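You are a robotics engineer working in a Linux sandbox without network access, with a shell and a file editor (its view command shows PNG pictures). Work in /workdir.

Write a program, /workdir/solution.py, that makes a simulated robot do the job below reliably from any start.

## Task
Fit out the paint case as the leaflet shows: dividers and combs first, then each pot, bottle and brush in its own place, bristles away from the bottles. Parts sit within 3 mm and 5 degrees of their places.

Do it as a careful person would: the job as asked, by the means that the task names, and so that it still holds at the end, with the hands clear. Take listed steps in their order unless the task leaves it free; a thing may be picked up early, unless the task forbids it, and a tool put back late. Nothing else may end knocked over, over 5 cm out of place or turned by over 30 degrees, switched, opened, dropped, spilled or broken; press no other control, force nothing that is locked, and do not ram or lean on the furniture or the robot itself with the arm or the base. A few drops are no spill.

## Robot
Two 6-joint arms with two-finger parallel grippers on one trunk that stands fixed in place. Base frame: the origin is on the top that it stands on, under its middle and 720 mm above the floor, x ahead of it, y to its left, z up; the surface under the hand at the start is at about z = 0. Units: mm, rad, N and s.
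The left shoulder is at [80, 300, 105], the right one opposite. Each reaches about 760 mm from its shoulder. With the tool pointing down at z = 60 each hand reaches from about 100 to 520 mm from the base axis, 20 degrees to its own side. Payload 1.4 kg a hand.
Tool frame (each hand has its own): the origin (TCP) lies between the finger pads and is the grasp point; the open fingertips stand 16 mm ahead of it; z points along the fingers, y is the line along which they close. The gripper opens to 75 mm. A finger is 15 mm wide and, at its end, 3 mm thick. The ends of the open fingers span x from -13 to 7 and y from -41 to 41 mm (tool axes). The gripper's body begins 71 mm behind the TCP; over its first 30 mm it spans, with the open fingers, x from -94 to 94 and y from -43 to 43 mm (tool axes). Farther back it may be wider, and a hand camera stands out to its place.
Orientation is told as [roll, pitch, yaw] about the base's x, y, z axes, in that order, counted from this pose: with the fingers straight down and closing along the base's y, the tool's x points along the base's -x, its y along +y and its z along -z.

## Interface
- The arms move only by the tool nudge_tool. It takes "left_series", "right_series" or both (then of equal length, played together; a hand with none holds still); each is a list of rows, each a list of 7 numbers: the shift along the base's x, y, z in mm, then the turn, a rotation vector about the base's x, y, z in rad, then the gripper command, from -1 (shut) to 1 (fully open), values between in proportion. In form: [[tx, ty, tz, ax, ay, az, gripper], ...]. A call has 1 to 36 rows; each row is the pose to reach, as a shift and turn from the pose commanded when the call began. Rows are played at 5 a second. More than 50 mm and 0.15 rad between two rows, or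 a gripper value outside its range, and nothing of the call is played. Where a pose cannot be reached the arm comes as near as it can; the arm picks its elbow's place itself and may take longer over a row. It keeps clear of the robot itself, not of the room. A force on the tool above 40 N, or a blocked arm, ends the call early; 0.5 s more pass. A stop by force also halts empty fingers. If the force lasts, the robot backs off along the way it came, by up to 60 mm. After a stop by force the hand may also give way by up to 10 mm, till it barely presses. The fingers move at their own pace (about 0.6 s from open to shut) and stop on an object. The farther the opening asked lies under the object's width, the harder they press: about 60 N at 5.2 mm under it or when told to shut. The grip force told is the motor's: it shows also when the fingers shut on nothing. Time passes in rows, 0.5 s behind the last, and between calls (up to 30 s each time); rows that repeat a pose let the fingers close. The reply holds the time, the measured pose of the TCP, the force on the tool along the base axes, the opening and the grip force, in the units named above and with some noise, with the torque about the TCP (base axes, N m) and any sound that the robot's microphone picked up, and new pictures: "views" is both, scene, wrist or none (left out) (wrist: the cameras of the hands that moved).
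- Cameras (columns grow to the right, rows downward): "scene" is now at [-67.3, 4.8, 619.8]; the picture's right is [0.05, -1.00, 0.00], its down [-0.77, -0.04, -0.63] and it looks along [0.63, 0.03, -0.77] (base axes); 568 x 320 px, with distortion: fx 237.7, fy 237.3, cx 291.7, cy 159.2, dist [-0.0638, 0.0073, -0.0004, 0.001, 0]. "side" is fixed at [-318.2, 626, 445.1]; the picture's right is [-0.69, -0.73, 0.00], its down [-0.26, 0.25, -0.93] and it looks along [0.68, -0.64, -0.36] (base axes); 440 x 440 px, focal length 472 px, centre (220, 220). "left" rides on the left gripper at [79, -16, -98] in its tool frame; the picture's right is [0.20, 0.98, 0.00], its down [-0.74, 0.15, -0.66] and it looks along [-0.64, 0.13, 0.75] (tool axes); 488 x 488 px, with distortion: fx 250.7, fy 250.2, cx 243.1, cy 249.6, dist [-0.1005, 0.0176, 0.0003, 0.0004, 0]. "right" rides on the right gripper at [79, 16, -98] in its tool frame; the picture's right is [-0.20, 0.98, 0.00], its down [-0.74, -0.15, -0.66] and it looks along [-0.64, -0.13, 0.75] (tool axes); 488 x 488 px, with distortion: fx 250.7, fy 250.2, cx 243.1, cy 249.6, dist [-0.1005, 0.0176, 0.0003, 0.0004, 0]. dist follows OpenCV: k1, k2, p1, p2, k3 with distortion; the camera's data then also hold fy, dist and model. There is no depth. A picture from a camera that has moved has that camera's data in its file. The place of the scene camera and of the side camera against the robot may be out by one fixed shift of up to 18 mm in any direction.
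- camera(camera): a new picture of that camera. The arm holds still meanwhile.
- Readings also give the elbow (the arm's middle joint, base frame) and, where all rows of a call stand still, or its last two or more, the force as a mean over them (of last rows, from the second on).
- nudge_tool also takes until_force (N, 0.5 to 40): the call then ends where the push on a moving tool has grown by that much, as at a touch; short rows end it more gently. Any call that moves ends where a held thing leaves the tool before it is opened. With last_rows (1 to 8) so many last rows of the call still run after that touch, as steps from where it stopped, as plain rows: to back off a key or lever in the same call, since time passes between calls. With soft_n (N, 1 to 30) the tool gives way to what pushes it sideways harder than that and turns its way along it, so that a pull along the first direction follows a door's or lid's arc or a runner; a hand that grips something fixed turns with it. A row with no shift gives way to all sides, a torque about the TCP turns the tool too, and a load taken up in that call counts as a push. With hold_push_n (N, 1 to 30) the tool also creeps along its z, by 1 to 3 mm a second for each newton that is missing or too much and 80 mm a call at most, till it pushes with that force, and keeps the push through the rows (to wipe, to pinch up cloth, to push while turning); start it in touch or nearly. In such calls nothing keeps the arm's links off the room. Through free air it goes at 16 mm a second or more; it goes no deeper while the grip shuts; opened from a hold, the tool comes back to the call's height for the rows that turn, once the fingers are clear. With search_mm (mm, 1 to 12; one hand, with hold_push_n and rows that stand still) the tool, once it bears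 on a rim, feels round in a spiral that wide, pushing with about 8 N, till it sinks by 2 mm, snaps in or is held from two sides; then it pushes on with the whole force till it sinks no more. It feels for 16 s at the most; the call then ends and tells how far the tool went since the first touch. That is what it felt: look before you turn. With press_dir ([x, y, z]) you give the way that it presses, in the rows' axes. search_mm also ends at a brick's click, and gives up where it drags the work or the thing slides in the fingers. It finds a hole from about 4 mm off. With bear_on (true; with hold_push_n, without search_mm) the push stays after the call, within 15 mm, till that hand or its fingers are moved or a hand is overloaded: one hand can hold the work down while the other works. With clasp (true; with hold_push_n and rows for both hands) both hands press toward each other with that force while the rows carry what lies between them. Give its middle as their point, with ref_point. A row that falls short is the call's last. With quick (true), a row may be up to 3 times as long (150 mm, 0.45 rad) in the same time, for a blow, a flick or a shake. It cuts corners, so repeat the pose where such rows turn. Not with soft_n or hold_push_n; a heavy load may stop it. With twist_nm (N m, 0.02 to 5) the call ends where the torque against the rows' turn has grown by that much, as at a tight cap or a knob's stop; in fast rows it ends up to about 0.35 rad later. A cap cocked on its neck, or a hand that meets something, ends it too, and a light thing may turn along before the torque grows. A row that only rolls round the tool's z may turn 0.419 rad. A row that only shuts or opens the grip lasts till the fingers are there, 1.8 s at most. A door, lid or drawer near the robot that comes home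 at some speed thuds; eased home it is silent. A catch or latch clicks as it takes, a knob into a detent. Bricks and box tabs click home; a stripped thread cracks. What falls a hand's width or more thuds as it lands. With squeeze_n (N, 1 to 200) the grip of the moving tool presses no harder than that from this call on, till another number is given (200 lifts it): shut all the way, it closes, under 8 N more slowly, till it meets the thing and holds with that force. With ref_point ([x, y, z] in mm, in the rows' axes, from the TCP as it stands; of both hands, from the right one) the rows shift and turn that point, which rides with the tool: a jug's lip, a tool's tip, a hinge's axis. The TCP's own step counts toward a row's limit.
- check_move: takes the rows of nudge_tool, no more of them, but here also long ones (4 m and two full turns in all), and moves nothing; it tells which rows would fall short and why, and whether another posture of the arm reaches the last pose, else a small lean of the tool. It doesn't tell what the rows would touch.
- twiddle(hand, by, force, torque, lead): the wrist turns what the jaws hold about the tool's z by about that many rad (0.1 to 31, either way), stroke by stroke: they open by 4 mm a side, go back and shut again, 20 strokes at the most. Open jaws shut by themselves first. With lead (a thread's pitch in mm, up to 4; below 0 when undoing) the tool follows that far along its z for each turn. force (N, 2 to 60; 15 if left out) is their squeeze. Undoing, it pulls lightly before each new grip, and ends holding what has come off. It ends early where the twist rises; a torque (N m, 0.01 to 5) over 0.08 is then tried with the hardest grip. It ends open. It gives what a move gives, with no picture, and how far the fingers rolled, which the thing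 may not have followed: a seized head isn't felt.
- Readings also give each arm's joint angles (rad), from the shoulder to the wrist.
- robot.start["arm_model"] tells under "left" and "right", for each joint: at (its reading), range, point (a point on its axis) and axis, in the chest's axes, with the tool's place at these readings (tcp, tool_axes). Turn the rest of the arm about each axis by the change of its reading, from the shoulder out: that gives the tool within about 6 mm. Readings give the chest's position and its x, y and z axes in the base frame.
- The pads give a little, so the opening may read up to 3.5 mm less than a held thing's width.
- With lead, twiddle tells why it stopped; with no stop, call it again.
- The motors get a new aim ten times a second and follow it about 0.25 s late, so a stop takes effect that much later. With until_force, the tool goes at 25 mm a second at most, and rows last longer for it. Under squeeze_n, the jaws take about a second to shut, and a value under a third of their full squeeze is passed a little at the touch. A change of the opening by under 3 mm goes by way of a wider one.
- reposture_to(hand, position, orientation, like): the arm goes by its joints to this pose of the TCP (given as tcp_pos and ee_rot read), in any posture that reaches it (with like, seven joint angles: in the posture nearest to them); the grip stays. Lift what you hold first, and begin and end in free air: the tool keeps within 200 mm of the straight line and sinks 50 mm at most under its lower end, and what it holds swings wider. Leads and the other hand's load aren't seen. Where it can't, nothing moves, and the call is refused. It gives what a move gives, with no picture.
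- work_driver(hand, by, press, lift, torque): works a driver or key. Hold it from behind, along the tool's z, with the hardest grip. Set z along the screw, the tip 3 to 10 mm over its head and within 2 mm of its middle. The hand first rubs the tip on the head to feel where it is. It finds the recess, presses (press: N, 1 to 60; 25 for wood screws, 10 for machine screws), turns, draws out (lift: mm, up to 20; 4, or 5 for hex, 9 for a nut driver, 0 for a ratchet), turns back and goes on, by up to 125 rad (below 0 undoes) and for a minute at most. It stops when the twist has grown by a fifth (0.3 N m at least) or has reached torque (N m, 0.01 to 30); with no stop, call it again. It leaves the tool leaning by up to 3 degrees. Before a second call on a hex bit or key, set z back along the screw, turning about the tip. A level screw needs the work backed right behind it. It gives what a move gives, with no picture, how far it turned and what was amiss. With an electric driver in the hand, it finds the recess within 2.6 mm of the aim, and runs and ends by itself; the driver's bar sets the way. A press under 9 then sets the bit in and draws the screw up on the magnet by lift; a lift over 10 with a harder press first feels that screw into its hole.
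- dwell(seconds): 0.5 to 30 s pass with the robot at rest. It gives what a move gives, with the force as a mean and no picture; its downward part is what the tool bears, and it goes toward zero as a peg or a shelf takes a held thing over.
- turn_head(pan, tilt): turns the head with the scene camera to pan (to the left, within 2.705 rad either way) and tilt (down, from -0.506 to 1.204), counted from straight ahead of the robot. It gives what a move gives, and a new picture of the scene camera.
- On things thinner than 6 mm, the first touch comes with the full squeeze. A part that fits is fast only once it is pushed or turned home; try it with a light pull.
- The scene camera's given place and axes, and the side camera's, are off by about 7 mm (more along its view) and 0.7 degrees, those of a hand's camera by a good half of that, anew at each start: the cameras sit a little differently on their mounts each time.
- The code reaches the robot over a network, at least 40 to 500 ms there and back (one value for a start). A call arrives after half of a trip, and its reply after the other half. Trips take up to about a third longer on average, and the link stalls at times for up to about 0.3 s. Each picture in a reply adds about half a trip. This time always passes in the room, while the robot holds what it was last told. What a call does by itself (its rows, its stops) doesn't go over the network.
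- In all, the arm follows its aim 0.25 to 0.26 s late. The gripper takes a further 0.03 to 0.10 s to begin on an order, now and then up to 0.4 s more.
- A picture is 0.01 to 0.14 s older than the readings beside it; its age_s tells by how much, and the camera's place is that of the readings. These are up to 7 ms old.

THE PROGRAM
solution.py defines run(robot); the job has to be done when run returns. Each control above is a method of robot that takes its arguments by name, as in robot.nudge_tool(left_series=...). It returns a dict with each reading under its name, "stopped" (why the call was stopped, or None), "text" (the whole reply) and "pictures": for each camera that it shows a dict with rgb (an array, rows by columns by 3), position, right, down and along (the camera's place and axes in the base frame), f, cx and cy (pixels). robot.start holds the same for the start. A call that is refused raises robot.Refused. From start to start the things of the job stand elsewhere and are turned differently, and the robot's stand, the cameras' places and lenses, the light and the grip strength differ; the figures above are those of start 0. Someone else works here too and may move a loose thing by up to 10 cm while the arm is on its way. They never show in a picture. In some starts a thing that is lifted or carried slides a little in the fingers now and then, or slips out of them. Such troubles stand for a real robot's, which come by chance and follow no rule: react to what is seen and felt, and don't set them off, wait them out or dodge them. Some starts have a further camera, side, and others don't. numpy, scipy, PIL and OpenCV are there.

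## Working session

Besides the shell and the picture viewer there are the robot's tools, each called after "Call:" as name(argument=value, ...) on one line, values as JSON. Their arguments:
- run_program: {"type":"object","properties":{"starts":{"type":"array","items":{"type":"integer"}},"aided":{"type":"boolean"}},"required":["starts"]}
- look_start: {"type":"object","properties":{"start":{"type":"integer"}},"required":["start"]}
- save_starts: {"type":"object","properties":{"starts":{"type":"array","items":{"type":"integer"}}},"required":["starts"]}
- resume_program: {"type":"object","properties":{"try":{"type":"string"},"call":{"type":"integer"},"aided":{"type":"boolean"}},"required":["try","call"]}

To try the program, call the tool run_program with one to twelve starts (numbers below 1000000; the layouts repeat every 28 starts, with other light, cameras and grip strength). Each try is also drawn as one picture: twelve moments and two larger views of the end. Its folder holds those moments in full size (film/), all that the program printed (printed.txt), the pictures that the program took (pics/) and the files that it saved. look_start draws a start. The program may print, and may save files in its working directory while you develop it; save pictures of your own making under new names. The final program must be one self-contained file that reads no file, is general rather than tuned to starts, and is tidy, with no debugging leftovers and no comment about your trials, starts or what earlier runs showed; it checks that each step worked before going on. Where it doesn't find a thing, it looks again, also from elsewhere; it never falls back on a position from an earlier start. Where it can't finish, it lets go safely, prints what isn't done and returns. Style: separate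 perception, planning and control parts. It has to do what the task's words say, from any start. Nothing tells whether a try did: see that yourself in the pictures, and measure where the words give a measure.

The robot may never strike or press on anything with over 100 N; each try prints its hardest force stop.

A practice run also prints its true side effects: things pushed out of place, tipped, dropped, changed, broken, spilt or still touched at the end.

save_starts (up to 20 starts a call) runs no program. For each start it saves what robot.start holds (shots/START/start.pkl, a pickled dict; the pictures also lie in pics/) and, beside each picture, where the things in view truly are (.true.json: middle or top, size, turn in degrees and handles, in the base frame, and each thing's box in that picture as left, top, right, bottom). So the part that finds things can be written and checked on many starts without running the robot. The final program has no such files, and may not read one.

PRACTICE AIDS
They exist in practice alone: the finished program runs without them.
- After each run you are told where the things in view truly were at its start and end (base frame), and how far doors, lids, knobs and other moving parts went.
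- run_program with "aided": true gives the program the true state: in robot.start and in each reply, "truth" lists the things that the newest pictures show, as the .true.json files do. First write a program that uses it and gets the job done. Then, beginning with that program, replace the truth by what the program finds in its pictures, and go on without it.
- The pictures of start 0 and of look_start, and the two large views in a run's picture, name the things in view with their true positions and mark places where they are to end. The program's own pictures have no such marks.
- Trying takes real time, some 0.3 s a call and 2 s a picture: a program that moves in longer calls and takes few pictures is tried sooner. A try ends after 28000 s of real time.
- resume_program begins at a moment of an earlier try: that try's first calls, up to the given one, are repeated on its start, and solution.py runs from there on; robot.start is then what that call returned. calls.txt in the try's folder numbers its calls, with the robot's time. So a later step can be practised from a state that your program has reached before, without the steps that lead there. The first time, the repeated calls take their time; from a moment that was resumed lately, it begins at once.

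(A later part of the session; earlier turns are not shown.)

```bash
cd /workdir; cat src/60_planning.py; cat src/90_run.py
```

```text
# =============================================================================
# Planning: room to move
# =============================================================================

AMPLE = 40.0
LINK_RADIUS, UPPER_ARM_RADIUS = 42.0, 35.0
FINGER_BULK = {side: shape.cloud(6) for side, shape in FINGERS.items()}
PALM_BULK = PALM.cloud(18)
TUCKED = np.array([0, 0.05, 1.55, 1.4, np.pi / 2, 0])
PARKED = np.array([-2.2, 0.5, 1.15, 1.4, np.pi / 2, 0])


class Room:
    """Tells how far an arm, with its load, keeps from everything else.

    The other arm is parked, unless its posture and opening are given.
    """

    def __init__(self, world, arm, opening, load=None, seat=None, without=(), other=(PARKED, FULL_OPENING)):
        self.arm = arm
        solids = [*world.solids([load, *without]), *world.bounds, (SHOULDER[arm.hand], SAME),
                  (SHOULDER_ROOM[arm.other.hand], SAME), *arm.other.solids(*other)]
        self.solids = [(shape, inverse(pose)) for shape, pose in solids]
        self.balls = np.array([(*apply(pose, shape.middle), shape.radius) for shape, pose in solids])
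        camera = CAMERA_MOUNT[arm.hand][:3, 3]
        bracket = np.linspace(camera + (3, 0, -3), (0, 0, -110), 4)
        plain = [points + side * opening / 2 * Y for side, points in FINGER_BULK.items()] + [PALM_BULK]
        self.sway = 0.0  # how far a long load's end may swing if it turns in the fingers
        if load:
            plain.append(apply(seat, load.bulk))
            self.sway = 0.16 * max(0.0, norm(plain[-1]).max() - 60)
        self.points = np.vstack([bracket, *plain])
        self.radii = np.r_[[20.0] * len(bracket), np.zeros(len(self.points) - len(bracket))]
        # A few hubs stand for the points around them, to rule most of them out quickly.
        self.hubs = np.unique(np.floor(self.points / 45), axis=0, return_index=True)[1]
        spans, self.hub_of = cKDTree(self.points[self.hubs]).query(self.points)
        self.spans = spans + self.radii

    def at(self, q):
        joints = chain(q, self.arm.hand)[1]
        links = np.vstack([np.linspace(joints[2], joints[3], 5), joints[4]])
        points = apply(self.arm.calibration.tool(q), self.points)
        hubs = np.vstack([points[self.hubs], links])
        above = np.minimum(points[:, 2], from_line(points, *joints[1:3]) - UPPER_ARM_RADIUS)
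        least = min(AMPLE + self.sway, (above - self.radii).min(), links[:, 2].min() - LINK_RADIUS)
        gaps = norm(self.balls[:, None, :3] - hubs).min(1) - self.balls[:, 3] - self.spans.max()
        for shape, back in itertools.compress(self.solids, gaps < least):
            distances = shape.distance(apply(back, hubs))
            if shape is not SHOULDER[self.arm.hand]:
                least = min(least, distances[-len(links):].min() - LINK_RADIUS)
            near = distances[self.hub_of] - self.spans < least
            if near.any():
                least = min(least, (shape.distance(apply(back, points[near])) - self.radii[near]).min())
        return least

    def along(self, postures):
        """The least room along postures, as far as the first that has none."""
        least = AMPLE
        for q in postures:
            least = min(least, self.at(q)) if least > 0 else least
        return least

    def from_body(self, q):
        """How far the hand keeps from the trunk, the shoulders and its own upper arm."""
        tool, joints = chain(q, self.arm.hand)
        points = apply(tool, self.points)
        gaps = [shape.distance(points) for shape in (TRUNK, *SHOULDER.values())]
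        gaps.append(from_line(points, *joints[1:3]) - UPPER_ARM_RADIUS)
        return (np.min(gaps, 0) - self.radii).min()


def steps_between(a, b, hand, shift, turn):
    """Postures from a (left out) to b, no farther apart at the tool than shift and turn."""
    poses = [forward(q, hand) for q in np.linspace(a, b, 7)]
    motions = np.array([difference(*pair) for pair in zip(poses, poses[1:])])
    turning = max(6 * norm(motions[:, 3:]).max(), np.abs(b - a).max())
    count = int(max(6 * norm(motions[:, :3]).max() / shift, turning / turn)) + 1
    return list(np.linspace(a, b, count + 1)[1:])


def stopovers(arm, start, goal):
    """Growing sets of postures by way of which an arm may get from one posture to another."""
    shoulder, ends = np.eye(6)[1], (start, goal)
    tucks = [np.r_[q[0], TUCKED[1:]] for q in ends]
    postures = [q - lift * shoulder for q in (*ends, *tucks) for lift in (0.12, 0.25, 0.4)]
    yield postures
    postures += [arm.calibration.joints(raised(arm.calibration.tool(q), up)) for q in ends for up in (40, 90, 150)]
    for _ in range(3):
        for share in RANDOM.uniform(-0.3, 1.3, 25).clip(0, 1):
            near = start + share * (goal - start) + RANDOM.normal(size=6) * (0.25, 0.2, 0.3, 0.25, 0.15, 0.5)
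            postures.append(near - 0.2 * shoulder)
        yield [q for q in postures if joint_margin(q) > 0.1]


def shortest_way(postures, clear):
    """The shortest chain of postures from the first to the second whose legs are all clear, or None."""
    lengths = norm((postures[:, None] - postures) * (2, 2, 2, 1, 1, 0.7)) + 0.05
    while True:
        way, onward = [0], dijkstra(lengths, indices=1, return_predecessors=True)[1]
        while way[-1] > 1 or way == [0]:
            way.append(onward[way[-1]])
        if way[-1] < 0:
            return None
        blocked = next(((a, b) for a, b in zip(way, way[1:]) if not clear(*map(tuple, postures[sorted((a, b))]))), None)
        if blocked is None:
            return postures[way]
        lengths[blocked] = lengths[blocked[::-1]] = np.inf


def plan_route(room, goal):
    """Postures that lead from where the arm is to the goal by a clear way, or else None.

    Near its ends the way may be as narrow as they are. Where there is no other, a narrower way will do.
    """
    arm, ends = room.arm, (room.arm.q, goal)
    at_ends = np.array([room.at(q) for q in ends])
    end_points = np.array([forward(q, arm.hand)[:3, 3] for q in ends])

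    @functools.cache
    def gaps(q):
        return room.at(np.array(q)), norm(end_points - forward(np.array(q), arm.hand)[:3, 3])

    def clear(q, extra, slack):
        gap, from_ends = gaps(q)
        return gap + slack >= min(25 + extra, (at_ends + (0.15 + extra / 70) * from_ends).min() - 2)

    @functools.cache
    def leg(a, b):
        steps = steps_between(np.array(a), np.array(b), arm.hand, 20, 0.08)
        return [tuple(q) for q in (*steps[::-4], *steps)]

    sets = [np.array([*ends, *others]) for others in stopovers(arm, *ends)]
    for size, *needs in ((0, room.sway, 0), (1, room.sway, 0), (2, room.sway / 2, 0), (2, 0, 0), (2, 0, 6), (3, 0, 12)):
        postures = sets[size][[clear(tuple(q), *needs) for q in sets[size]]]
        way = shortest_way(postures, lambda a, b: all(clear(q, *needs) for q in leg(a, b)))
        if way is not None:
            return list(way[1:])
    return None


# =============================================================================
# Planning: viewpoints, grips and stances
# =============================================================================

LEANS = (0.15, 0.0, 0.3, 0.45, 0.6, 0.75, 0.9, -0.2, -0.4)
LOOK_BACK = 60.0
HOVER = 30.0
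LIFT = 25.0
RELAY_COST = 3.0
HANDS_APART = 12.0
LEAST_GAP = 8.0
# A part goes from source to target: its place, a spot on the way (relay), or a pose in the air where the other hand
# takes it in the grip onward.
Transfer = collections.namedtuple("Transfer", "cost arm grip source target relay onward", defaults=[None])
NO_TRANSFER = Transfer(np.inf, None, None, None, None, False)


def cheapest(*transfers):
    return min(transfers, key=lambda transfer: transfer.cost)


def strain(q):
    """How awkward a posture is; infinite where it is out of reach."""
    margin = joint_margin(q)
    if margin < 0.06:
        return np.inf
    spare = (UPPER_ARM + FOREARM) * (1 - np.cos((q[2] - ELBOW_BEND) / 2))  # how much farther the arm could stretch
    if spare < 6:
        return np.inf
    return (10 * max(0.0, 0.3 - margin) ** 2 + (max(0.0, 40 - spare) / 25) ** 2
            + 0.1 * abs(q[5]) + 0.2 * abs(q[4] - np.pi / 2) + 2 * max(0.0, q[0] - 1.2))


def backed_off(tool, distance):
    return tool @ frame(-distance * Z)


def in_field(camera, points):
    local = apply(inverse(camera), points)
    return (np.abs(local[:, :2]) < 0.9 * local[:, 2:]).all(1)


def viewpoints(world, arm, points, count, distance):
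    """Differing postures, well clear of everything, in which the hand's camera sees the points from about so far."""
    room, mount = Room(world, arm, FULL_OPENING), arm.calibration.mount
    base, middle = arm.base * (1, 1, 0), points.mean(0)
    azimuth, span = np.arctan2(*(middle - base)[1::-1]), norm(middle - base)
    gripper, found = gripper_shape(FULL_OPENING), []
    for _ in range(900):
        radius = np.clip(span + RANDOM.uniform(-170, 30), 230, 520)
        position = base + radius * circle(1, azimuth + RANDOM.normal() * 0.2)[0] + RANDOM.uniform(125, 230) * Z
        tool = hand_pose(position, np.arctan2(*(middle - position)[1::-1]) + RANDOM.normal() * 0.5,
                         RANDOM.uniform(-0.1, 0.7), RANDOM.normal() * 0.2)
        q = arm.calibration.joints(tool)
        if joint_margin(q) > 0.12:
            seen = in_field(tool @ mount, points) & ~gripper.hides(mount[:3, 3], apply(inverse(tool), points), 3.0)
            found.append((seen.mean() * min(1.0, distance / norm(points - (tool @ mount)[:3, 3]).mean()), q))
    chosen = []
    while found and len(chosen) < count:
        merits = [merit * min([0.7] + [norm(q - other) for other in chosen]) for merit, q in found]
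        q = found.pop(int(np.argmax(merits)))[1]
        if room.at(q) > 30:
            chosen.append(q)
    return chosen


def grips_of(part):
    """The ways to grip a part: their costs, and the tool's pose in the part's frame."""
    return [(cost + 2 * (lean - LEANS[0]) ** 2, hand_pose(point, yaw, lean))
            for point, cost in part.grips.items() for yaw in (0, np.pi)[:2 - part.round] for lean in LEANS]


def righting_grips(part):
    """Ways to grip a fallen pot or bottle: from any side, or by its two ends."""
    grips = [(0.02 * abs(z - 36), backed_off(hand_pose((0, 0, z), 0, lean), 7))
             for z in (16, 26, 36, 44) for lean in np.linspace(-2.4, 2.4, 33)]
    lying = frame(part.shape.middle) @ inverse(LYING)
    ends = [(0.5, lying @ backed_off(hand_pose(0 * Z, yaw, 0), 9)) for yaw in (np.pi / 2, -np.pi / 2)]
    return grips + ends if part.shape.size[2] + part.gap < FULL_OPENING else grips


def grips_along(part, attitude, shares):
    """Ways to grip a flat part that rests in an attitude, at some shares of the way from its middle to its ends."""
    half, reach = abs(attitude[2, :3] @ part.shape.size) / 2, min(part.shape.size[0] / 2 - 6, 67.5)
    grips, resting = [], frame(part.shape.middle) @ inverse(attitude)
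    for share, yaw, lean in itertools.product(shares, (0, np.pi), LEANS):
        tips = (share * reach, 0, max(0.7 - half + 7 * abs(np.sin(lean)), half - 11))
        grips.append((2 * lean ** 2, resting @ backed_off(hand_pose(tips, yaw, lean), 15.5)))
    return grips


def meeting_poses(giver, grip, onward):
    """Poses in the air in which two hands can hold a part, each from its own side."""
    side = np.sign(giver.base[1])
    u, _, v = np.linalg.svd(np.outer((0, -side, -1), grip[:3, 2]) + np.outer((0, side, -1), onward[:3, 2]))
    turn = u @ np.diag([1, 1, np.linalg.det(u @ v)]) @ v
    return [frame(position, rot(RANDOM.normal(size=3) * 0.4) @ turn) @ frame(-onward[:3, 3])
            for position in RANDOM.uniform((200, -90, 150), (400, 90, 260), (80, 3))]


def narrowness(clear):
    return 0.04 * max(0.0, 8 - clear) ** 2 if clear >= 0.2 else np.inf


def best_stance(room, courses, grip, wanted=None):
    """The cost and the first pose of the best of a part's courses. It is gripped or let go at that pose.

    At the course's last pose, the hand's camera should see the points that are wanted.
    """
    arm, rated = room.arm, []
    for course in courses:
        tools = [pose @ grip for pose in course]
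        if tools[0][2, 2] < -0.3 and strain(arm.calibration.joints(tools[0])) < np.inf:
            postures = [arm.calibration.joints(tool) for tool in (backed_off(tools[0], LOOK_BACK), *tools)]
            cost = max(map(strain, postures))
            if cost < np.inf:
                for snag in arm.snags:
                    cost += max(0.0, 1.5 - 3 * norm(postures[:2] - snag).min())
                    cost += 0.7 * (norm(difference(arm.calibration.tool(snag), tools[0])[:3]) < 90)
                if wanted is not None:
                    cost += 4 * max(0.0, 0.5 - in_field(tools[-1] @ arm.calibration.mount, wanted).mean())
                rated.append((cost, course[0], postures))
    best = (np.inf, None)
    for cost, pose, postures in sorted(rated, key=lambda row: row[0]):
        if cost >= best[0]:
            break
        cost += narrowness(room.along([postures[1], postures[0], *postures[2:], *np.linspace(*postures[:2], 5)[2:4]]))
        if cost < best[0]:
            from_body = min(map(room.from_body, postures[:2]))
            cost += 0.03 * max(0.0, 54 - from_body)
            doubtful = from_body < 90 and (arm.snags or arm.other.snags)
            if cost < best[0] and (not doubtful or arm.admits(*postures[:2])):
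                best = cost, pose
    return best


def fittest(ways, stance, count=6):
    """The few best of the ways (cost, arm, grip) to take a stance, each with the stance's cost and pose."""
    rated = [(cost + own, arm, grip, pose) for cost, arm, grip in ways for own, pose in [stance(arm, grip)]]
    return sorted((way for way in rated if way[0] < np.inf), key=lambda way: way[0])[:count]


class MovePlanner:
    """Chooses the arm, the grip and the stances that bring a part to its place, or to a spot on the way."""

    def __init__(self, world, arms, part, pose=None, gap=None):
        """The part may be taken to have another pose, and the fingers to open by another gap, than is usual."""
        self.world, self.arms, self.part, case = world, arms, part, world.case.pose
        self.pose, self.gap = part.pose if pose is None else pose, gap or part.gap
        self.rooms = functools.cache(lambda arm, span: Room(world, arm, span + self.gap, without=[part]))
        self.ways = sorted(self.either_arm(grips_of(part)), key=lambda way: way[0])
        self.entries = {arm: [self.entry(arm, place) for place in turned(part, [part.place])] for arm in arms}
        self.landmarks = apply(case, CASE.edge_points[::20])

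    def entry(self, arm, place):
        """The part's poses in its place, at the mouth, and over it."""
        part, case = self.part, self.world.case.pose
        return case @ [place, way_in(part, place, side_of(arm, case @ place))[0].poses[0], over(part, place)]

    def either_arm(self, grips):
        return [(cost, arm, grip) for arm in self.arms for cost, grip in grips]

    def room(self, arm, grip):
        return self.rooms(arm, self.part.span(grip))

    def standing(self, arm, grip, pose=None):
        """The best stance at the part, where it is or in another pose."""
        poses = turned(self.part, [self.pose if pose is None else pose])
        return best_stance(self.room(arm, grip), [(own, raised(own, LIFT)) for own in poses], grip)

    def fitting(self, arm, grip):
        return best_stance(self.room(arm, grip), self.entries[arm], grip, self.landmarks)

    def direct(self):
        best = NO_TRANSFER
        for cost, arm, grip in self.ways:
            taking, source = self.standing(arm, grip) if cost < best.cost else (np.inf, None)
            if cost + taking < best.cost:
                leaving, target = self.fitting(arm, grip)
                if cost + taking + leaving < best.cost:
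                    best = Transfer(cost + taking + leaving, arm, grip, source, target, False)
        return best

    def above_table(self, ways):
        """Those of the ways that suit the part as it stands on the table."""
        def clear(arm, grip):
            room = self.room(arm, grip)
            return (apply(grip, room.points)[:, 2] - room.radii).min() + self.part.rest

        return [(cost, arm, grip) for cost, arm, grip in ways if clear(arm, grip) > 0.3 + 5 * self.part.round]

    def relay(self, ways, takers, attitude=SAME):
        """A transfer in one of the ways to a free spot, where the part rests in an attitude for the takers to grip."""
        part, givers = self.part, fittest(ways, self.standing)
        if not givers or not takers:
            return NO_TRANSFER

        def rough(spot, cost, arm, grip, _):
            tools = [raised(spot @ turn @ grip, 50) for turn in part.symmetries[::1 + part.turns // 8]]
            return cost + min([np.inf] + [strain(arm.calibration.joints(tool)) for tool in tools if tool[2, 2] < -0.55])

        spots = sorted(free_spots(self.world, part, attitude),
                       key=lambda spot: sum(min(rough(spot, *way) for way in group) for group in (givers, takers)))
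        best = NO_TRANSFER
        for count, spot in enumerate(spots[:30]):
            if count >= 6 and best.arm:
                break
            onward = min(cost + self.standing(arm, grip, spot)[0] for cost, arm, grip, _ in takers)
            for cost, arm, grip, source in givers:
                leaving, target = self.standing(arm, grip, spot) if cost + onward < best.cost else (np.inf, None)
                if cost + leaving + onward < best.cost:
                    best = Transfer(cost + leaving + onward, arm, grip, source, target, True)
        return best

    def righting(self, takers):
        """A transfer that stands a fallen part up, or else lays it where that can be done."""
        ways = self.either_arm(righting_grips(self.part))
        upright = self.above_table(ways)
        standing_up = self.relay(upright, takers)
        slanted = [(*way, None) for way in upright if way[0] < 0.01 and way[2][2, 2] > -0.75]
        laying = NO_TRANSFER if standing_up.cost < RELAY_COST + 2 else self.relay(ways, slanted, LYING)
        return laying if laying.cost + 2 * RELAY_COST < standing_up.cost else standing_up

    def meeting(self, giver, grip, onward):
        """The cost and the pose of the best meeting in the air, at which the other hand takes the part."""
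        part, taker, span = self.part, giver.other, self.part.span(grip)

        def postures(pose):
            return [arm.calibration.joints(backed_off(pose @ own, back))
                    for arm, own in ((giver, grip), (taker, onward)) for back in (0, LOOK_BACK)]

        rated = sorted(((sum(map(strain, postures(pose))) / 2, pose) for pose in meeting_poses(giver, grip, onward)),
                       key=lambda row: row[0])
        for cost, pose in itertools.takewhile(lambda row: row[0] < np.inf, rated[:4]):
            giving, _, *taking = postures(pose)
            room = Room(self.world, giver, span, part, inverse(grip), other=(taking[1], part.width))
            if room.at(giving) > HANDS_APART:
                room = Room(self.world, taker, part.width + part.gap, without=[part], other=(giving, span))
                clear = room.along(taking)
                if clear > HANDS_APART:
                    return cost + 0.05 * (AMPLE - clear), pose
        return np.inf, None

    def passing(self):
        """A transfer that lifts a fallen flat part near an end, and hands it to the other arm the right way up."""
        ways = [way for attitude in ROLLED[1:] for way in self.either_arm(grips_along(self.part, attitude, (-1, 1)))]
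        givers, best = fittest(ways, self.standing, 10), NO_TRANSFER
        takers = [(cost + min(self.fitting(arm, grip)[0], RELAY_COST + 2), arm, grip) for cost, arm, grip in self.ways
                  if any(arm is giver[1].other for giver in givers)]
        pairs = sorted(itertools.product(givers, takers), key=lambda pair: pair[0][0] + pair[1][0])
        for (cost, giver, grip, source), (own, taker, onward) in pairs:
            if taker is not giver and cost + own + 1.5 < best.cost and norm((grip - onward)[:3, 3]) > 30:
                meeting, pose = self.meeting(giver, grip, onward)
                if cost + own + meeting < best.cost:
                    best = Transfer(cost + own + meeting, giver, grip, source, pose, True, onward)
        return best

    def shifting(self, attitude):
        """A transfer that takes a cramped flat part wherever it can be gripped, and sets it down in the open."""
        ways = self.either_arm(grips_along(self.part, attitude, np.linspace(-1.3, 1.3, 9) if self.part.kind == "long"
                                           else np.linspace(-1, 1, 5)))
        takers = [(*way, None) for way in self.either_arm(grips_along(self.part, attitude, (-1, 1))) if way[0] < 0.05]
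        return self.relay(ways, takers, attitude)

    def best(self):
        part, direct = self.part, self.direct()
        if direct.cost < RELAY_COST + 1:
            return direct
        ways, fallen = self.above_table(self.ways), not part.holder and part.fallen(part.pose)
        takers = fittest(ways, self.fitting)
        relay = self.righting(takers) if part.round and part.fallen(part.pose) else self.relay(ways, takers)
        if part.flat and fallen and relay.cost > RELAY_COST:
            relay = cheapest(relay, self.passing())
        if part.flat and part.tumbled and cheapest(relay, direct) is NO_TRANSFER:
            relay = cheapest(*map(self.shifting, ROLLED))
        return relay if relay.cost + RELAY_COST < direct.cost else direct


def unrolled(part):
    """The pose of a flat part that leans, if it rested squarely on its face or its edge, as low as it is."""
    pose, quarter = part.pose, np.pi / 2
    roll = np.arctan2(pose[2, 1], pose[2, 2])
    even = pose @ twist(np.r_[0, 0, 0, (np.round(roll / quarter) * quarter - roll) * X], part.shape.middle)
    return raised(even, apply(pose, part.bulk)[:, 2].min() - apply(even, part.bulk)[:, 2].min())


def plan_transfer(world, arms, part):
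    """The best transfer of a part, and the opening for it.

    Where there is none, the fingers open less, or they pinch a leaning part as if it didn't lean.
    """
    options = [(part.pose, part.gap), (part.pose, LEAST_GAP)]
    if part.flat and part.tumbled:
        options += [(unrolled(part), gap) for gap in (24, part.gap, LEAST_GAP)]
    for pose, gap in options:
        transfer = MovePlanner(world, arms, part, pose, gap).best()
        if transfer.arm:
            return transfer, part.span(transfer.grip) + gap
    return NO_TRANSFER, None


def plan_setting_down(world, part):
    """A free spot on the table, near the hand, where the held part can be stood or else laid; or None."""
    planner, stances = MovePlanner(world, [part.holder], part), []
    for attitude in part.attitudes:
        for spot in sorted(free_spots(world, part, attitude), key=lambda spot: norm(difference(part.pose, spot)[:2])):
            stances.append(planner.standing(part.holder, part.grip, spot))
            if sum(cost < np.inf for cost, _ in stances) == 15:
                break
        if any(cost < np.inf for cost, _ in stances):
            return min(stances, key=lambda stance: stance[0])[1]
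    return None


def free_spots(world, part, attitude, count=150):
    """Poses on the table in which the part would rest clear of all else: well clear, where there is room for that."""
    solids = [(shape, inverse(pose)) for shape, pose in [*world.solids([part]), *world.bounds]]
    right, left = np.clip((-420, 560), *about(world.case.pose[1, 3], 2 * (WORKPLACE - 130)))
    spots = []
    for margin in (35, 15):
        for x, y, yaw in RANDOM.uniform((120, right, -np.pi), (500, left, np.pi), (10 * count * (len(spots) < 10), 3)):
            pose = part.resting(attitude, x, y, yaw)
            bulk = apply(pose, part.bulk[::max(1, len(part.bulk) // 40)])
            if len(spots) < count and right < bulk[:, 1].min() and bulk[:, 1].max() < left:
                if all(shape.distance(apply(back, bulk)).min() > margin for shape, back in solids):
                    spots.append(pose)
    return spots


def turned(thing, poses):
    return [pose @ symmetry for pose in poses for symmetry in thing.symmetries]


# =============================================================================
# Planning: the way into a place
# =============================================================================

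# A step leads a part through poses in the case. It has worked once the part's point at mark is no more than
# slack too high. Until then it is begun anew, moved aside by each of the shifts.
Step = collections.namedtuple("Step", "poses mark slack shifts")


def side_of(arm, pose):
    return 1 if arm.base[1] > pose[1, 3] else -1


def over(part, place):
    return raised(place, part.mouth - place[2, 3] + HOVER)


def way_in(part, place, side):
    """The steps that lead a part well into its place; the first is in free air.

    A tight part goes in tipped, so that one edge finds the slot and the slope draws the rest after it.
    It is tipped towards the arm, whose side of the place is given. A soft arm that bears on something
    drifts outward, so the outer corner leads.
    """
    axes = levelled(place, 0) if part.kind == "bottle" else planar(*place[:2, 3])
    corner = {"long": (-2.5, 139 * side, 0), "short": (33.5, 2.5 * side, 0), "comb": (48, 6 * side, 0),
              "bottle": (16, 0, 0)}.get(part.kind, (0, 0, 0))
    foot = raised(axes, place[2, 3])

    def about_corner(motion):
        return foot @ twist(np.array(motion, float), corner) @ inverse(foot)

    def at(height, x=0.0, y=0.0, tip_x=0.0, tip_y=0.0, yaw=0.0):
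        """The corner so high above the mouth and so far aside; tips lower the +x end and the arm's side."""
        return about_corner((x, side * y, part.mouth + height - place[2, 3], -side * tip_y, tip_x, side * yaw)) @ place

    def step(*poses, mark=corner, slack=3.0, shifts=()):
        return Step(poses, apply(inverse(place) @ foot, mark), slack, shifts)

    def either_way(*motions):
        return [about_corner(size * sign * np.array(motion))
                for size in (2, 4) for motion in motions for sign in (1, -1)]

    along_x, along_y = (1, 0, 0, 0, 0, 0), (0, 1, 0, 0, 0, 0)
    if part.kind == "long":
        far = (-2.5, -139 * side, 0)
        inward = [about_corner((x, -side * y, 0, 0, 0, 0)) for x, y in ((0, 2), (2, 1), (-2, 1), (4, 3), (-4, 3))]
        swung = [about_corner((0, 2 * side, 0, 0, 0, 0)), *either_way((0, 0, 0, 0, 0, 0.004))]
        return [step(at(3, 1.2, -2.2, -0.2, 0.045)),
                step(at(-6, 1.2, -2.2, -0.2, 0.045), slack=3.5, shifts=inward),
                step(at(-5, 0, 1.5, -0.16, 0.025), at(-5, 0, 1.5, -0.16, -0.01, 0.005), at(-8, 0, 1, -0.06, -0.01),
                     mark=far, slack=6, shifts=swung),
                step(at(-16), mark=far, slack=6)]
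    if part.kind == "short":
        return [step(at(3, -2.2, -1.2, 0, 0.18)),
                step(at(-7.5, -2.2, -1.2, 0, 0.14), slack=4.2, shifts=either_way(along_y, along_x)),
                step(at(-10, -1), at(-14, 1.5), at(-24, 1), slack=4, shifts=either_way(along_x))]
    if part.kind == "comb":
        return [step(at(3, -2.5, -1.2, 0.045, 0.12)),
                step(at(-6.5, -2.5, -1.2, 0.045, 0.12), slack=4, shifts=either_way(along_y, along_x)),
                step(at(-6.5, 2, 0, 0.045, 0.06), at(-8.5, 1.5), mark=(-48, 0, 0), slack=5,
                     shifts=either_way(along_x, (0, 0, 0, 0, 0, 0.01)))]
    if part.kind == "bottle":
        return [step(at(3, -1.5, 0, 0.1)),
                step(at(-3, -1.5, 0, 0.1), at(-11, 0.5, 0, 0.06), slack=5, shifts=either_way(along_x, along_y))]
    if part.kind == "pot":
        return [step(at(4)), step(at(-11), slack=5, shifts=either_way(along_y, along_x))]
    return [step(at(4)), step(at(-6), slack=5.5, shifts=either_way(along_x))]


def run(robot):
    job = Job(robot)
    try:
        job.persist(job.prepare)
        job.work()
    except Exception as trouble:  # whatever it is, the hands have to be freed and taken clear
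        print(f"Giving up: {trouble}.")
    job.finish()
```

```bash
cd /workdir; cat src/70_control.py src/55_world.py
```

```text
# =============================================================================
# Control: one arm
# =============================================================================

class Trouble(Exception):
    """A step didn't work out."""


class Impasse(Trouble):
    """A step didn't work out, and is unlikely to as things stand."""


def camera_pose(picture):
    u, _, v = np.linalg.svd(np.array([picture["right"], picture["down"], picture["along"]]).T)
    return frame(picture["position"], u @ v)


SHAKE = np.array([12, 28, 24, 20, 20, 16]) / 1000
FADING = (1, -0.85, 0.7, -0.55, 0.4, -0.2, 0)


class Arm:
    """Moves by joint angles. Its joints are soft springs with friction.

    A fading shake frees them from the friction, and an aim beyond a contact gives a known force.
    """

    known = sure = True  # as the holder of a part

    def __init__(self, robot, hand):
        self.robot, self.hand, self.other = robot, hand, None
        self.calibration, self.base = Calibration(hand), apply(MIRROR[hand], ARM_BASE)
        self.read(robot.start)
        self.aim, self.opening = self.q, FULL_OPENING
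        self.sag = np.zeros(6)  # aim less reading, in free air and without friction
        self.snags = []  # postures in which something went wrong

    def read(self, reply):
        turn = Rotation.from_euler("xyz", reply[f"{self.hand}_ee_rot"]).as_matrix() @ POINTING_DOWN
        self.q = joint_angles(frame(reply[f"{self.hand}_tcp_pos"], turn), self.hand)
        if self.q is None:
            self.q = np.delete(reply[f"{self.hand}_joint angles"], 2)
        self.width = reply[f"{self.hand}_width"]

    @property
    def pose(self):
        return self.calibration.tool(self.q)

    def solids(self, q, opening):
        return arm_solids(self.hand, q, self.calibration.tool(q), opening)

    def joints(self, tool):
        q = self.calibration.joints(tool)
        if joint_margin(q) < 0.01:
            raise Trouble(f"the {self.hand} arm can't reach")
        return q

    def series(self, aims):
        """The rows that lead through aims, as an argument of the robot's calls."""
        here, grip = forward(self.aim, self.hand), 2 * self.opening / FULL_OPENING - 1
        return {f"{self.hand}_series": [[*difference(here, forward(q, self.hand)).tolist(), grip] for q in aims]}

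    def play(self, aims):
        while len(aims):
            here = forward(self.aim, self.hand)
            turns = [norm(difference(here, forward(q, self.hand))[3:]) for q in aims[:36]]
            count = min(len(turns), 1 + np.argmax(np.r_[turns, np.inf] > 1.2))
            try:
                reply = self.robot.nudge_tool(**self.series(aims[:count]))
            except self.robot.Refused as refusal:
                raise Trouble(f"a move of the {self.hand} arm was refused: {refusal}") from refusal
            self.read(reply)
            self.aim, aims = aims[count - 1], aims[count:]
            if reply["stopped"] or "out of reach" in reply["text"]:
                self.aim = self.q + self.sag
                raise Trouble(f"the {self.hand} arm was stopped: {reply['stopped'] or 'out of reach'}")

    def relax(self):
        """Makes the arm aim at where it is, so that it presses on nothing."""
        reply = self.robot.dwell(seconds=0.5)
        position, orientation, like = (reply[f"{self.hand}_{name}"] for name in ("tcp_pos", "ee_rot", "joint angles"))
        self.read(reply)
        with contextlib.suppress(self.robot.Refused):
            self.robot.reposture_to(hand=self.hand, position=position, orientation=orientation, like=like)
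            self.aim, self.sag = self.q, np.zeros(6)

    def admits(self, start, end):
        """Asks the robot whether the arm could go from one posture to another and shake there, clear of the body."""
        lead_in = np.linspace(self.q, start, 10)
        aims = np.vstack([lead_in, np.linspace(start, end, 6), end + np.outer((1.5, -1.5), self.swing(end))]) + self.sag
        short = re.search(r"fall short: row ([\d, ]+)", self.robot.check_move(**self.series(aims))["text"])
        return not short or int(short[1].split(",")[-1]) <= len(lead_in)

    def swing(self, aim):
        """A shake of all the joints that moves the fingertips as little as can be."""
        swings = grid(*[(-1, 1)] * 6) * SHAKE
        return swings[np.argmin(norm(swings @ jacobian(aim, self.hand, 25 * Z)[:3].T))]

    def travel(self, route):
        """Goes through postures in free air."""
        corners = [self.aim, *(q + self.sag for q in route)]
        aims = [q for a, b in zip(corners, corners[1:]) for q in steps_between(a, b, self.hand, 44, 0.135)]
        aims = np.array([self.aim, *aims, aims[-1], aims[-1]])
        self.play([*(aims[:-2] + 2 * aims[1:-1] + aims[2:]) / 4])
        for _ in range(3):
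            if np.abs(route[-1] - self.q).max() < 0.06:
                return
            self.play([self.aim] * 2)
        raise Trouble(f"the {self.hand} arm fell short")

    def line(self, tools, pace):
        """Aims that lead straight through poses, by pace mm a row."""
        corners = [forward(q, self.hand) for q in (self.aim, *(self.joints(tool) + self.sag for tool in tools))]
        aims = []
        for start, end in zip(corners, corners[1:]):
            motion = difference(start, end)
            count = int(max(norm(motion[:3]), 80 * norm(motion[3:])) / pace) + 1
            aims += [joint_angles(between(start, end, (k + 1) / count), self.hand) for k in range(count)]
        if any(q is None for q in aims):
            raise Trouble(f"the {self.hand} arm can't reach")
        return np.array(aims)

    def glide(self, *tools, pace=10.0, shake=False):
        """Goes straight through poses, with each aim ahead of its joint by the friction."""
        aims = self.line(tools, pace)
        leads = JOINT_PLAY * np.clip(np.diff(aims, axis=0, prepend=[self.aim]) / 0.003, -1, 1)
        ending = aims[-1] + np.outer(FADING, self.swing(aims[-1])) if shake else aims[-1:] + leads[-1]
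        self.play([*(aims + leads), *ending])

    def settle(self, *tools, within=(2, 2, 4), tries=3):
        """Brings the tool to a pose in free air, by way of others, and shakes it till it is within (x, y, z) of it."""
        for count in range(tries):
            self.glide(*tools, shake=True)
            tools, miss = tools[-1:], difference(tools[-1], self.pose)
            if norm(miss * (1, 1, 0.5, 50, 50, 50)) > 10:
                raise Trouble(f"something is in the {self.hand} hand's way")
            self.sag = self.sag + (self.aim - self.q - self.sag) / (count + 1.5)
            if norm(miss[:3] / within) < 1:
                break

    def work(self, *tools, pace=4.0, strength=0.7):
        """Goes straight through poses while shaking gently, so that a part in touch slides and doesn't jam."""
        aims = self.line(tools, pace)
        aims = np.vstack([aims, np.tile(aims[-1], (len(FADING) - 1, 1))])
        shares = np.r_[(-1.0) ** np.arange(len(aims) - len(FADING), 0, -1), FADING]
        self.play(aims + strength * np.outer(shares, self.swing(aims[-1])))

    def lower(self, tool, most=8):
        """Goes down to a pose, and beyond it till something bears the load."""
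        for depth in range(2, most + 1, 3):
            self.work(raised(tool, -depth))
            if self.pose[2, 3] - tool[2, 3] > 1.3 - depth:
                break

    def back_off(self, distance):
        """Draws the hand back along its fingers, or else up, as far as the arm can."""
        for goal in (backed_off(self.pose, distance), raised(self.pose, distance), raised(self.pose, distance / 2)):
            if joint_margin(self.calibration.joints(goal)) > 0.02:
                self.glide(goal, pace=12)
                return

    def open_to(self, opening):
        self.opening = opening
        self.play([self.aim] * 2)

    def picture(self):
        """A picture from the hand, once the links have stopped swaying."""
        self.read(self.robot.dwell(seconds=0.5))
        return self.robot.camera(camera=self.hand)["pictures"][self.hand]

    def look(self):
        picture = self.picture()
        return View(picture, self.pose @ self.calibration.mount, [(gripper_shape(self.width), self.pose)])


# =============================================================================
# Perception: what stands where
# =============================================================================

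AREA = ((-20, 620), (-650, 900))
WORKPLACE = 490  # how far it reaches to either side of the case
ANY_BRUSH = brush_shape()


def convincing(sighting):
    """Whether a sighting from a hand's camera can be acted on."""
    return sighting.edges > 0.55 and sighting.score > 1.1 or sighting.edges > 0.67 and sighting.score > 0.8


def striking(sighting):
    """Whether it is good enough for a thing that might be anywhere."""
    return sighting.edges > 0.7 and sighting.score > 1.45


def at_rest(thing, pose):
    """How a thing would rest near a pose, and the doubt about that. A part may be lodged any way up."""
    if thing.round and pose[2, 2] < 0.95:
        pose = pose @ planar(0, 0, np.arctan2(-pose[2, 1], -pose[2, 0]))
    for attitude in thing.attitudes:
        resting = thing.resting(attitude, *apply(pose, thing.shape.middle)[:2], heading(pose @ inverse(attitude)))
        gaps = apply(pose, thing.shape.corners) - apply(resting, thing.shape.corners)
        if not thing.kind or gaps[:, 2].mean() < 9 and norm(gaps - gaps.mean(0)).max() < 6:
            return resting, resting_doubt(thing, attitude)
    return pose, fallen_doubt(thing)


class World:
    """All that is known of the things."""

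    def __init__(self):
        self.case, self.leaflet = Thing("case", CASE), Thing("leaflet", LEAFLET_ROOM)
        self.stand, self.rack = Thing("stand", STAND, 2), Thing("divider rack", RACK, 2)
        self.brush_rack = Thing("brush rack", BRUSH_RACK)
        self.parts, self.decoys = leaflet_parts(), []
        self.area, self.bounds = AREA, [(TRUNK, SAME), (WALL, SAME)]
        self.things = [self.case, self.leaflet, self.rack, self.stand, self.brush_rack, *self.parts]
        for kind, holder, seats in (("long", self.stand, [planar(0, 0, 0, 5)]), ("brush", self.brush_rack, BRUSH_SEATS),
                                    ("short", self.rack, [planar(0, y, 0, 5) for y in RACK_SLOTS])):
            for part, seat in zip(self.of_kind(kind), seats):
                part.holder, part.seat, part.sure = holder, seat, True

    def of_kind(self, kind):
        return [part for part in self.parts if part.kind == kind]

    def contents(self, holder):
        return [part for part in self.parts if part.holder is holder]

    def assembly(self, thing, without=None):
        """The shape of a thing with all that it holds. The order of the brushes on their rack is left open."""
        members = [(ANY_BRUSH if thing is self.brush_rack else part.shape, part.seat)
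                   for part in self.contents(thing) if part is not without]
        return Group([(thing.shape, SAME), *members]) if members else thing.shape

    def solids(self, without=()):
        without = list(without)
        return [(thing.shape, thing.pose) for thing in self.things if thing.known and thing not in without]

    def standing(self):
        return [thing for thing in self.things if thing.holder is None]

    def settled(self, thing):
        """The things that are sure, apart from one and what it holds."""
        return [other for other in self.things
                if other.known and thing not in (other, other.holder) and (other.holder or other).sure]

    def touched_by(self, fallen):
        """The other loose parts that a fallen one may have struck."""
        bulk = apply(fallen.pose, fallen.bulk)
        return [part for part in self.parts if part is not fallen and part.known and not part.holder
                and part.shape.distance(apply(inverse(part.pose), bulk)).min() < 20]

    def possible(self, thing, pose):
        """Whether a thing in this pose would be within the workplace, rest on something, and stick into nothing."""
        def gaps(points):
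            solids = [(other.shape, inverse(other.pose)) for other in self.settled(thing)]
            return np.min([points[:, 2] + 4.5, *(shape.distance(apply(back, points)) for shape, back in solids)], 0)

        middle = thing.shape.middle
        core = apply(pose, middle + (thing.bulk - middle) * (0.9, 0.2 if thing.flat else 0.8, 0.8))
        within_area = all(low < at < high for at, (low, high) in zip(apply(pose, middle), self.area))
        resting = not thing.kind or gaps(apply(pose, thing.bulk)).min() < 14
        return within_area and resting and any(np.mean(gaps(core + up * Z) < -1.5) < 0.15 for up in (0, 5))

    def amid(self, view, thing):
        """A view in which all that is sure may hide a thing. If that has tumbled, their edges don't count."""
        result = view.behind([(other.shape, other.pose) for other in self.settled(thing)])
        if not thing.tumbled:
            return result
        for other in self.settled(thing):
            if not other.holder and norm(other.pose[:3, 3] - view.eye) < 360 + other.shape.radius:
                shape = self.assembly(other, thing)
                seen = locate(view, shape, other.pose, SETTLED)
                if seen.edges > 0.5:
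                    points, directions = visible_edges(view, shape, seen.pose)
                    result = result.without_edges(apply(seen.pose, points), directions @ seen.pose[:3, :3].T)
        return result.covered(view.blinds)

    def seek(self, view, thing, area):
        """The best sighting of a thing at rest anywhere in an area of the table."""
        solids = [(other.shape, other.pose) for other in self.settled(thing) if other is not self.case]
        clues = view.covered(solids + [(LEAFLET, self.leaflet.pose)] if self.leaflet.known else solids)
        sightings = [seen for attitude in thing.attitudes[:1 + thing.tumbled]
                     for seen in hunt(view, clues, self.assembly(thing), thing, area, attitude)]
        return best_of([seen for seen in sightings if seen.pose is not None and self.possible(thing, seen.pose)])

    def make_out(self, views, part, area):
        """Finds a part that may lie any way up in an area. At least two of the views have to agree on its pose."""
        if len(views) < 2:
            return False
        views, found = [self.amid(view, part) for view in views], []
        hints = [seen.pose for seen in (self.seek(view, part, area) for view in views) if seen.pose is not None]
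        for pose in Swarm([view.covered([(LEAFLET, self.leaflet.pose)]) for view in views], part, area).poses(hints):
            sightings = [fit(view, part.shape, pose, np.array(AGREED), 1, np.zeros(6)) for view in views]
            supports = [support(view, part.shape, seen.pose) if seen.colour > 0.1 else 0
                        for view, seen in zip(views, sightings)]
            note("  swarm", apply(pose, part.shape.middle), pose[:3, 2], np.round(supports), np.array([s.colour for s in sightings]), self.possible(part, pose))
            if sorted(supports)[-2] > 25 and sum(supports) > 80 and self.possible(part, pose):
                found.append((sum(supports) + 100 * part.round * sum(seen.colour for seen in sightings), pose))
        if found:
            part.put(max(found, key=lambda row: row[0])[1])
        return bool(found)

    def survey(self, view):
        """Looks for the things that aren't known in a picture from the head."""
        for shape, pose in self.decoys:
            view.cover(shape, pose)
        for thing in self.things:
            if thing.known:
                view.cover(LEAFLET if thing is self.leaflet else thing.shape, thing.pose)
        later = {"bottle": 1, "comb": 2}
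        for thing in sorted(self.missing(), key=lambda thing: later.get(thing.kind, 0)):
            if thing is not self.leaflet:
                shape, sighting = self.assembly(thing), self.seek(view, thing, self.area)
            elif self.case.known:
                poses = [self.case.pose @ planar(135, y) for y in (0, -60)]
                shape, sighting = LEAFLET, best_of([locate(view, LEAFLET, pose, BEHIND_CASE) for pose in poses])
            else:
                continue
            if sighting.score > 1.15:
                note("found", thing.name, sighting.pose[:3, 3], sighting.edges, sighting.score)
                self.stand_up(thing, sighting.pose)
                view.cover(shape, sighting.pose)

    def stand_up(self, thing, pose):
        """Notes a thing as resting on the table; of a rack's two turns, the one that faces away from the robot."""
        pose = at_rest(thing, pose)[0]
        thing.put(pose @ planar(0, 0, np.pi) if thing is self.rack and pose[0, 0] < 0 else pose)
        if thing is self.case:
            self.area = AREA[0], about(pose[1, 3], 2 * WORKPLACE)
            self.bounds = [(TRUNK, SAME), (WALL, SAME), (NEXT_DOOR, planar(*pose[:2, 3]))]

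    def forget(self, thing):
        """Notes that a thing isn't where it was thought to be."""
        if thing.known and not thing.holder:
            self.decoys.append((self.assembly(thing), thing.pose))
        thing.holder = thing.seat = None

    def sort_brushes(self, view):
        """Tells by their colours where the brushes lie on their rack, and which way round."""
        rack, brushes = self.brush_rack, self.contents(self.brush_rack)
        flip = twist(np.array([0, 0, 0, 0, 0, np.pi]), BRUSH_RACK.middle)
        jitter = RANDOM.normal(size=(100, 6)) * (3, 1, 1, 0, 0, 0.01)

        def merit(brush, seat):
            pattern = Pattern(view, brush.shape, rack.pose @ seat)
            return sum(pattern.score(jitter, 0)).max() if pattern.enough else 0.0

        options = {(brush, k): max(((merit(brush, way), way) for way in (seat, flip @ BRUSH_SEATS[-1 - k])),
                                   key=lambda option: option[0])
                   for brush in brushes for k, seat in enumerate(BRUSH_SEATS)}
        order = max(itertools.permutations(range(len(BRUSH_SEATS)), len(brushes)),
                    key=lambda slots: sum(options[pair][0] for pair in zip(brushes, slots)))
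        for pair in zip(brushes, order):
            pair[0].seat = options[pair][1]
        note("brushes", order, np.array([[options[b, y][0] for y in range(4)] for b in brushes]).ravel(), [b.seat[0, 0] for b in brushes])

    def free_places(self, part):
        taken = [other.place for other in self.contents(self.case) if other is not part]
        return [place for place in part.places if all(norm((place - other)[:3, 3]) > 1 for other in taken)]

    def missing(self):
        return [thing for thing in self.standing() if not thing.known]

    def correct(self, case):
        """Moves all that stands on the table along with a better pose of the case."""
        change = case @ inverse(self.case.pose)
        change = frame(apply(change, self.case.pose[:3, 3]) - self.case.pose[:3, 3])
        for thing in self.standing():
            if thing.known:
                thing.put(change @ thing.pose)
        self.case.put(case)
```

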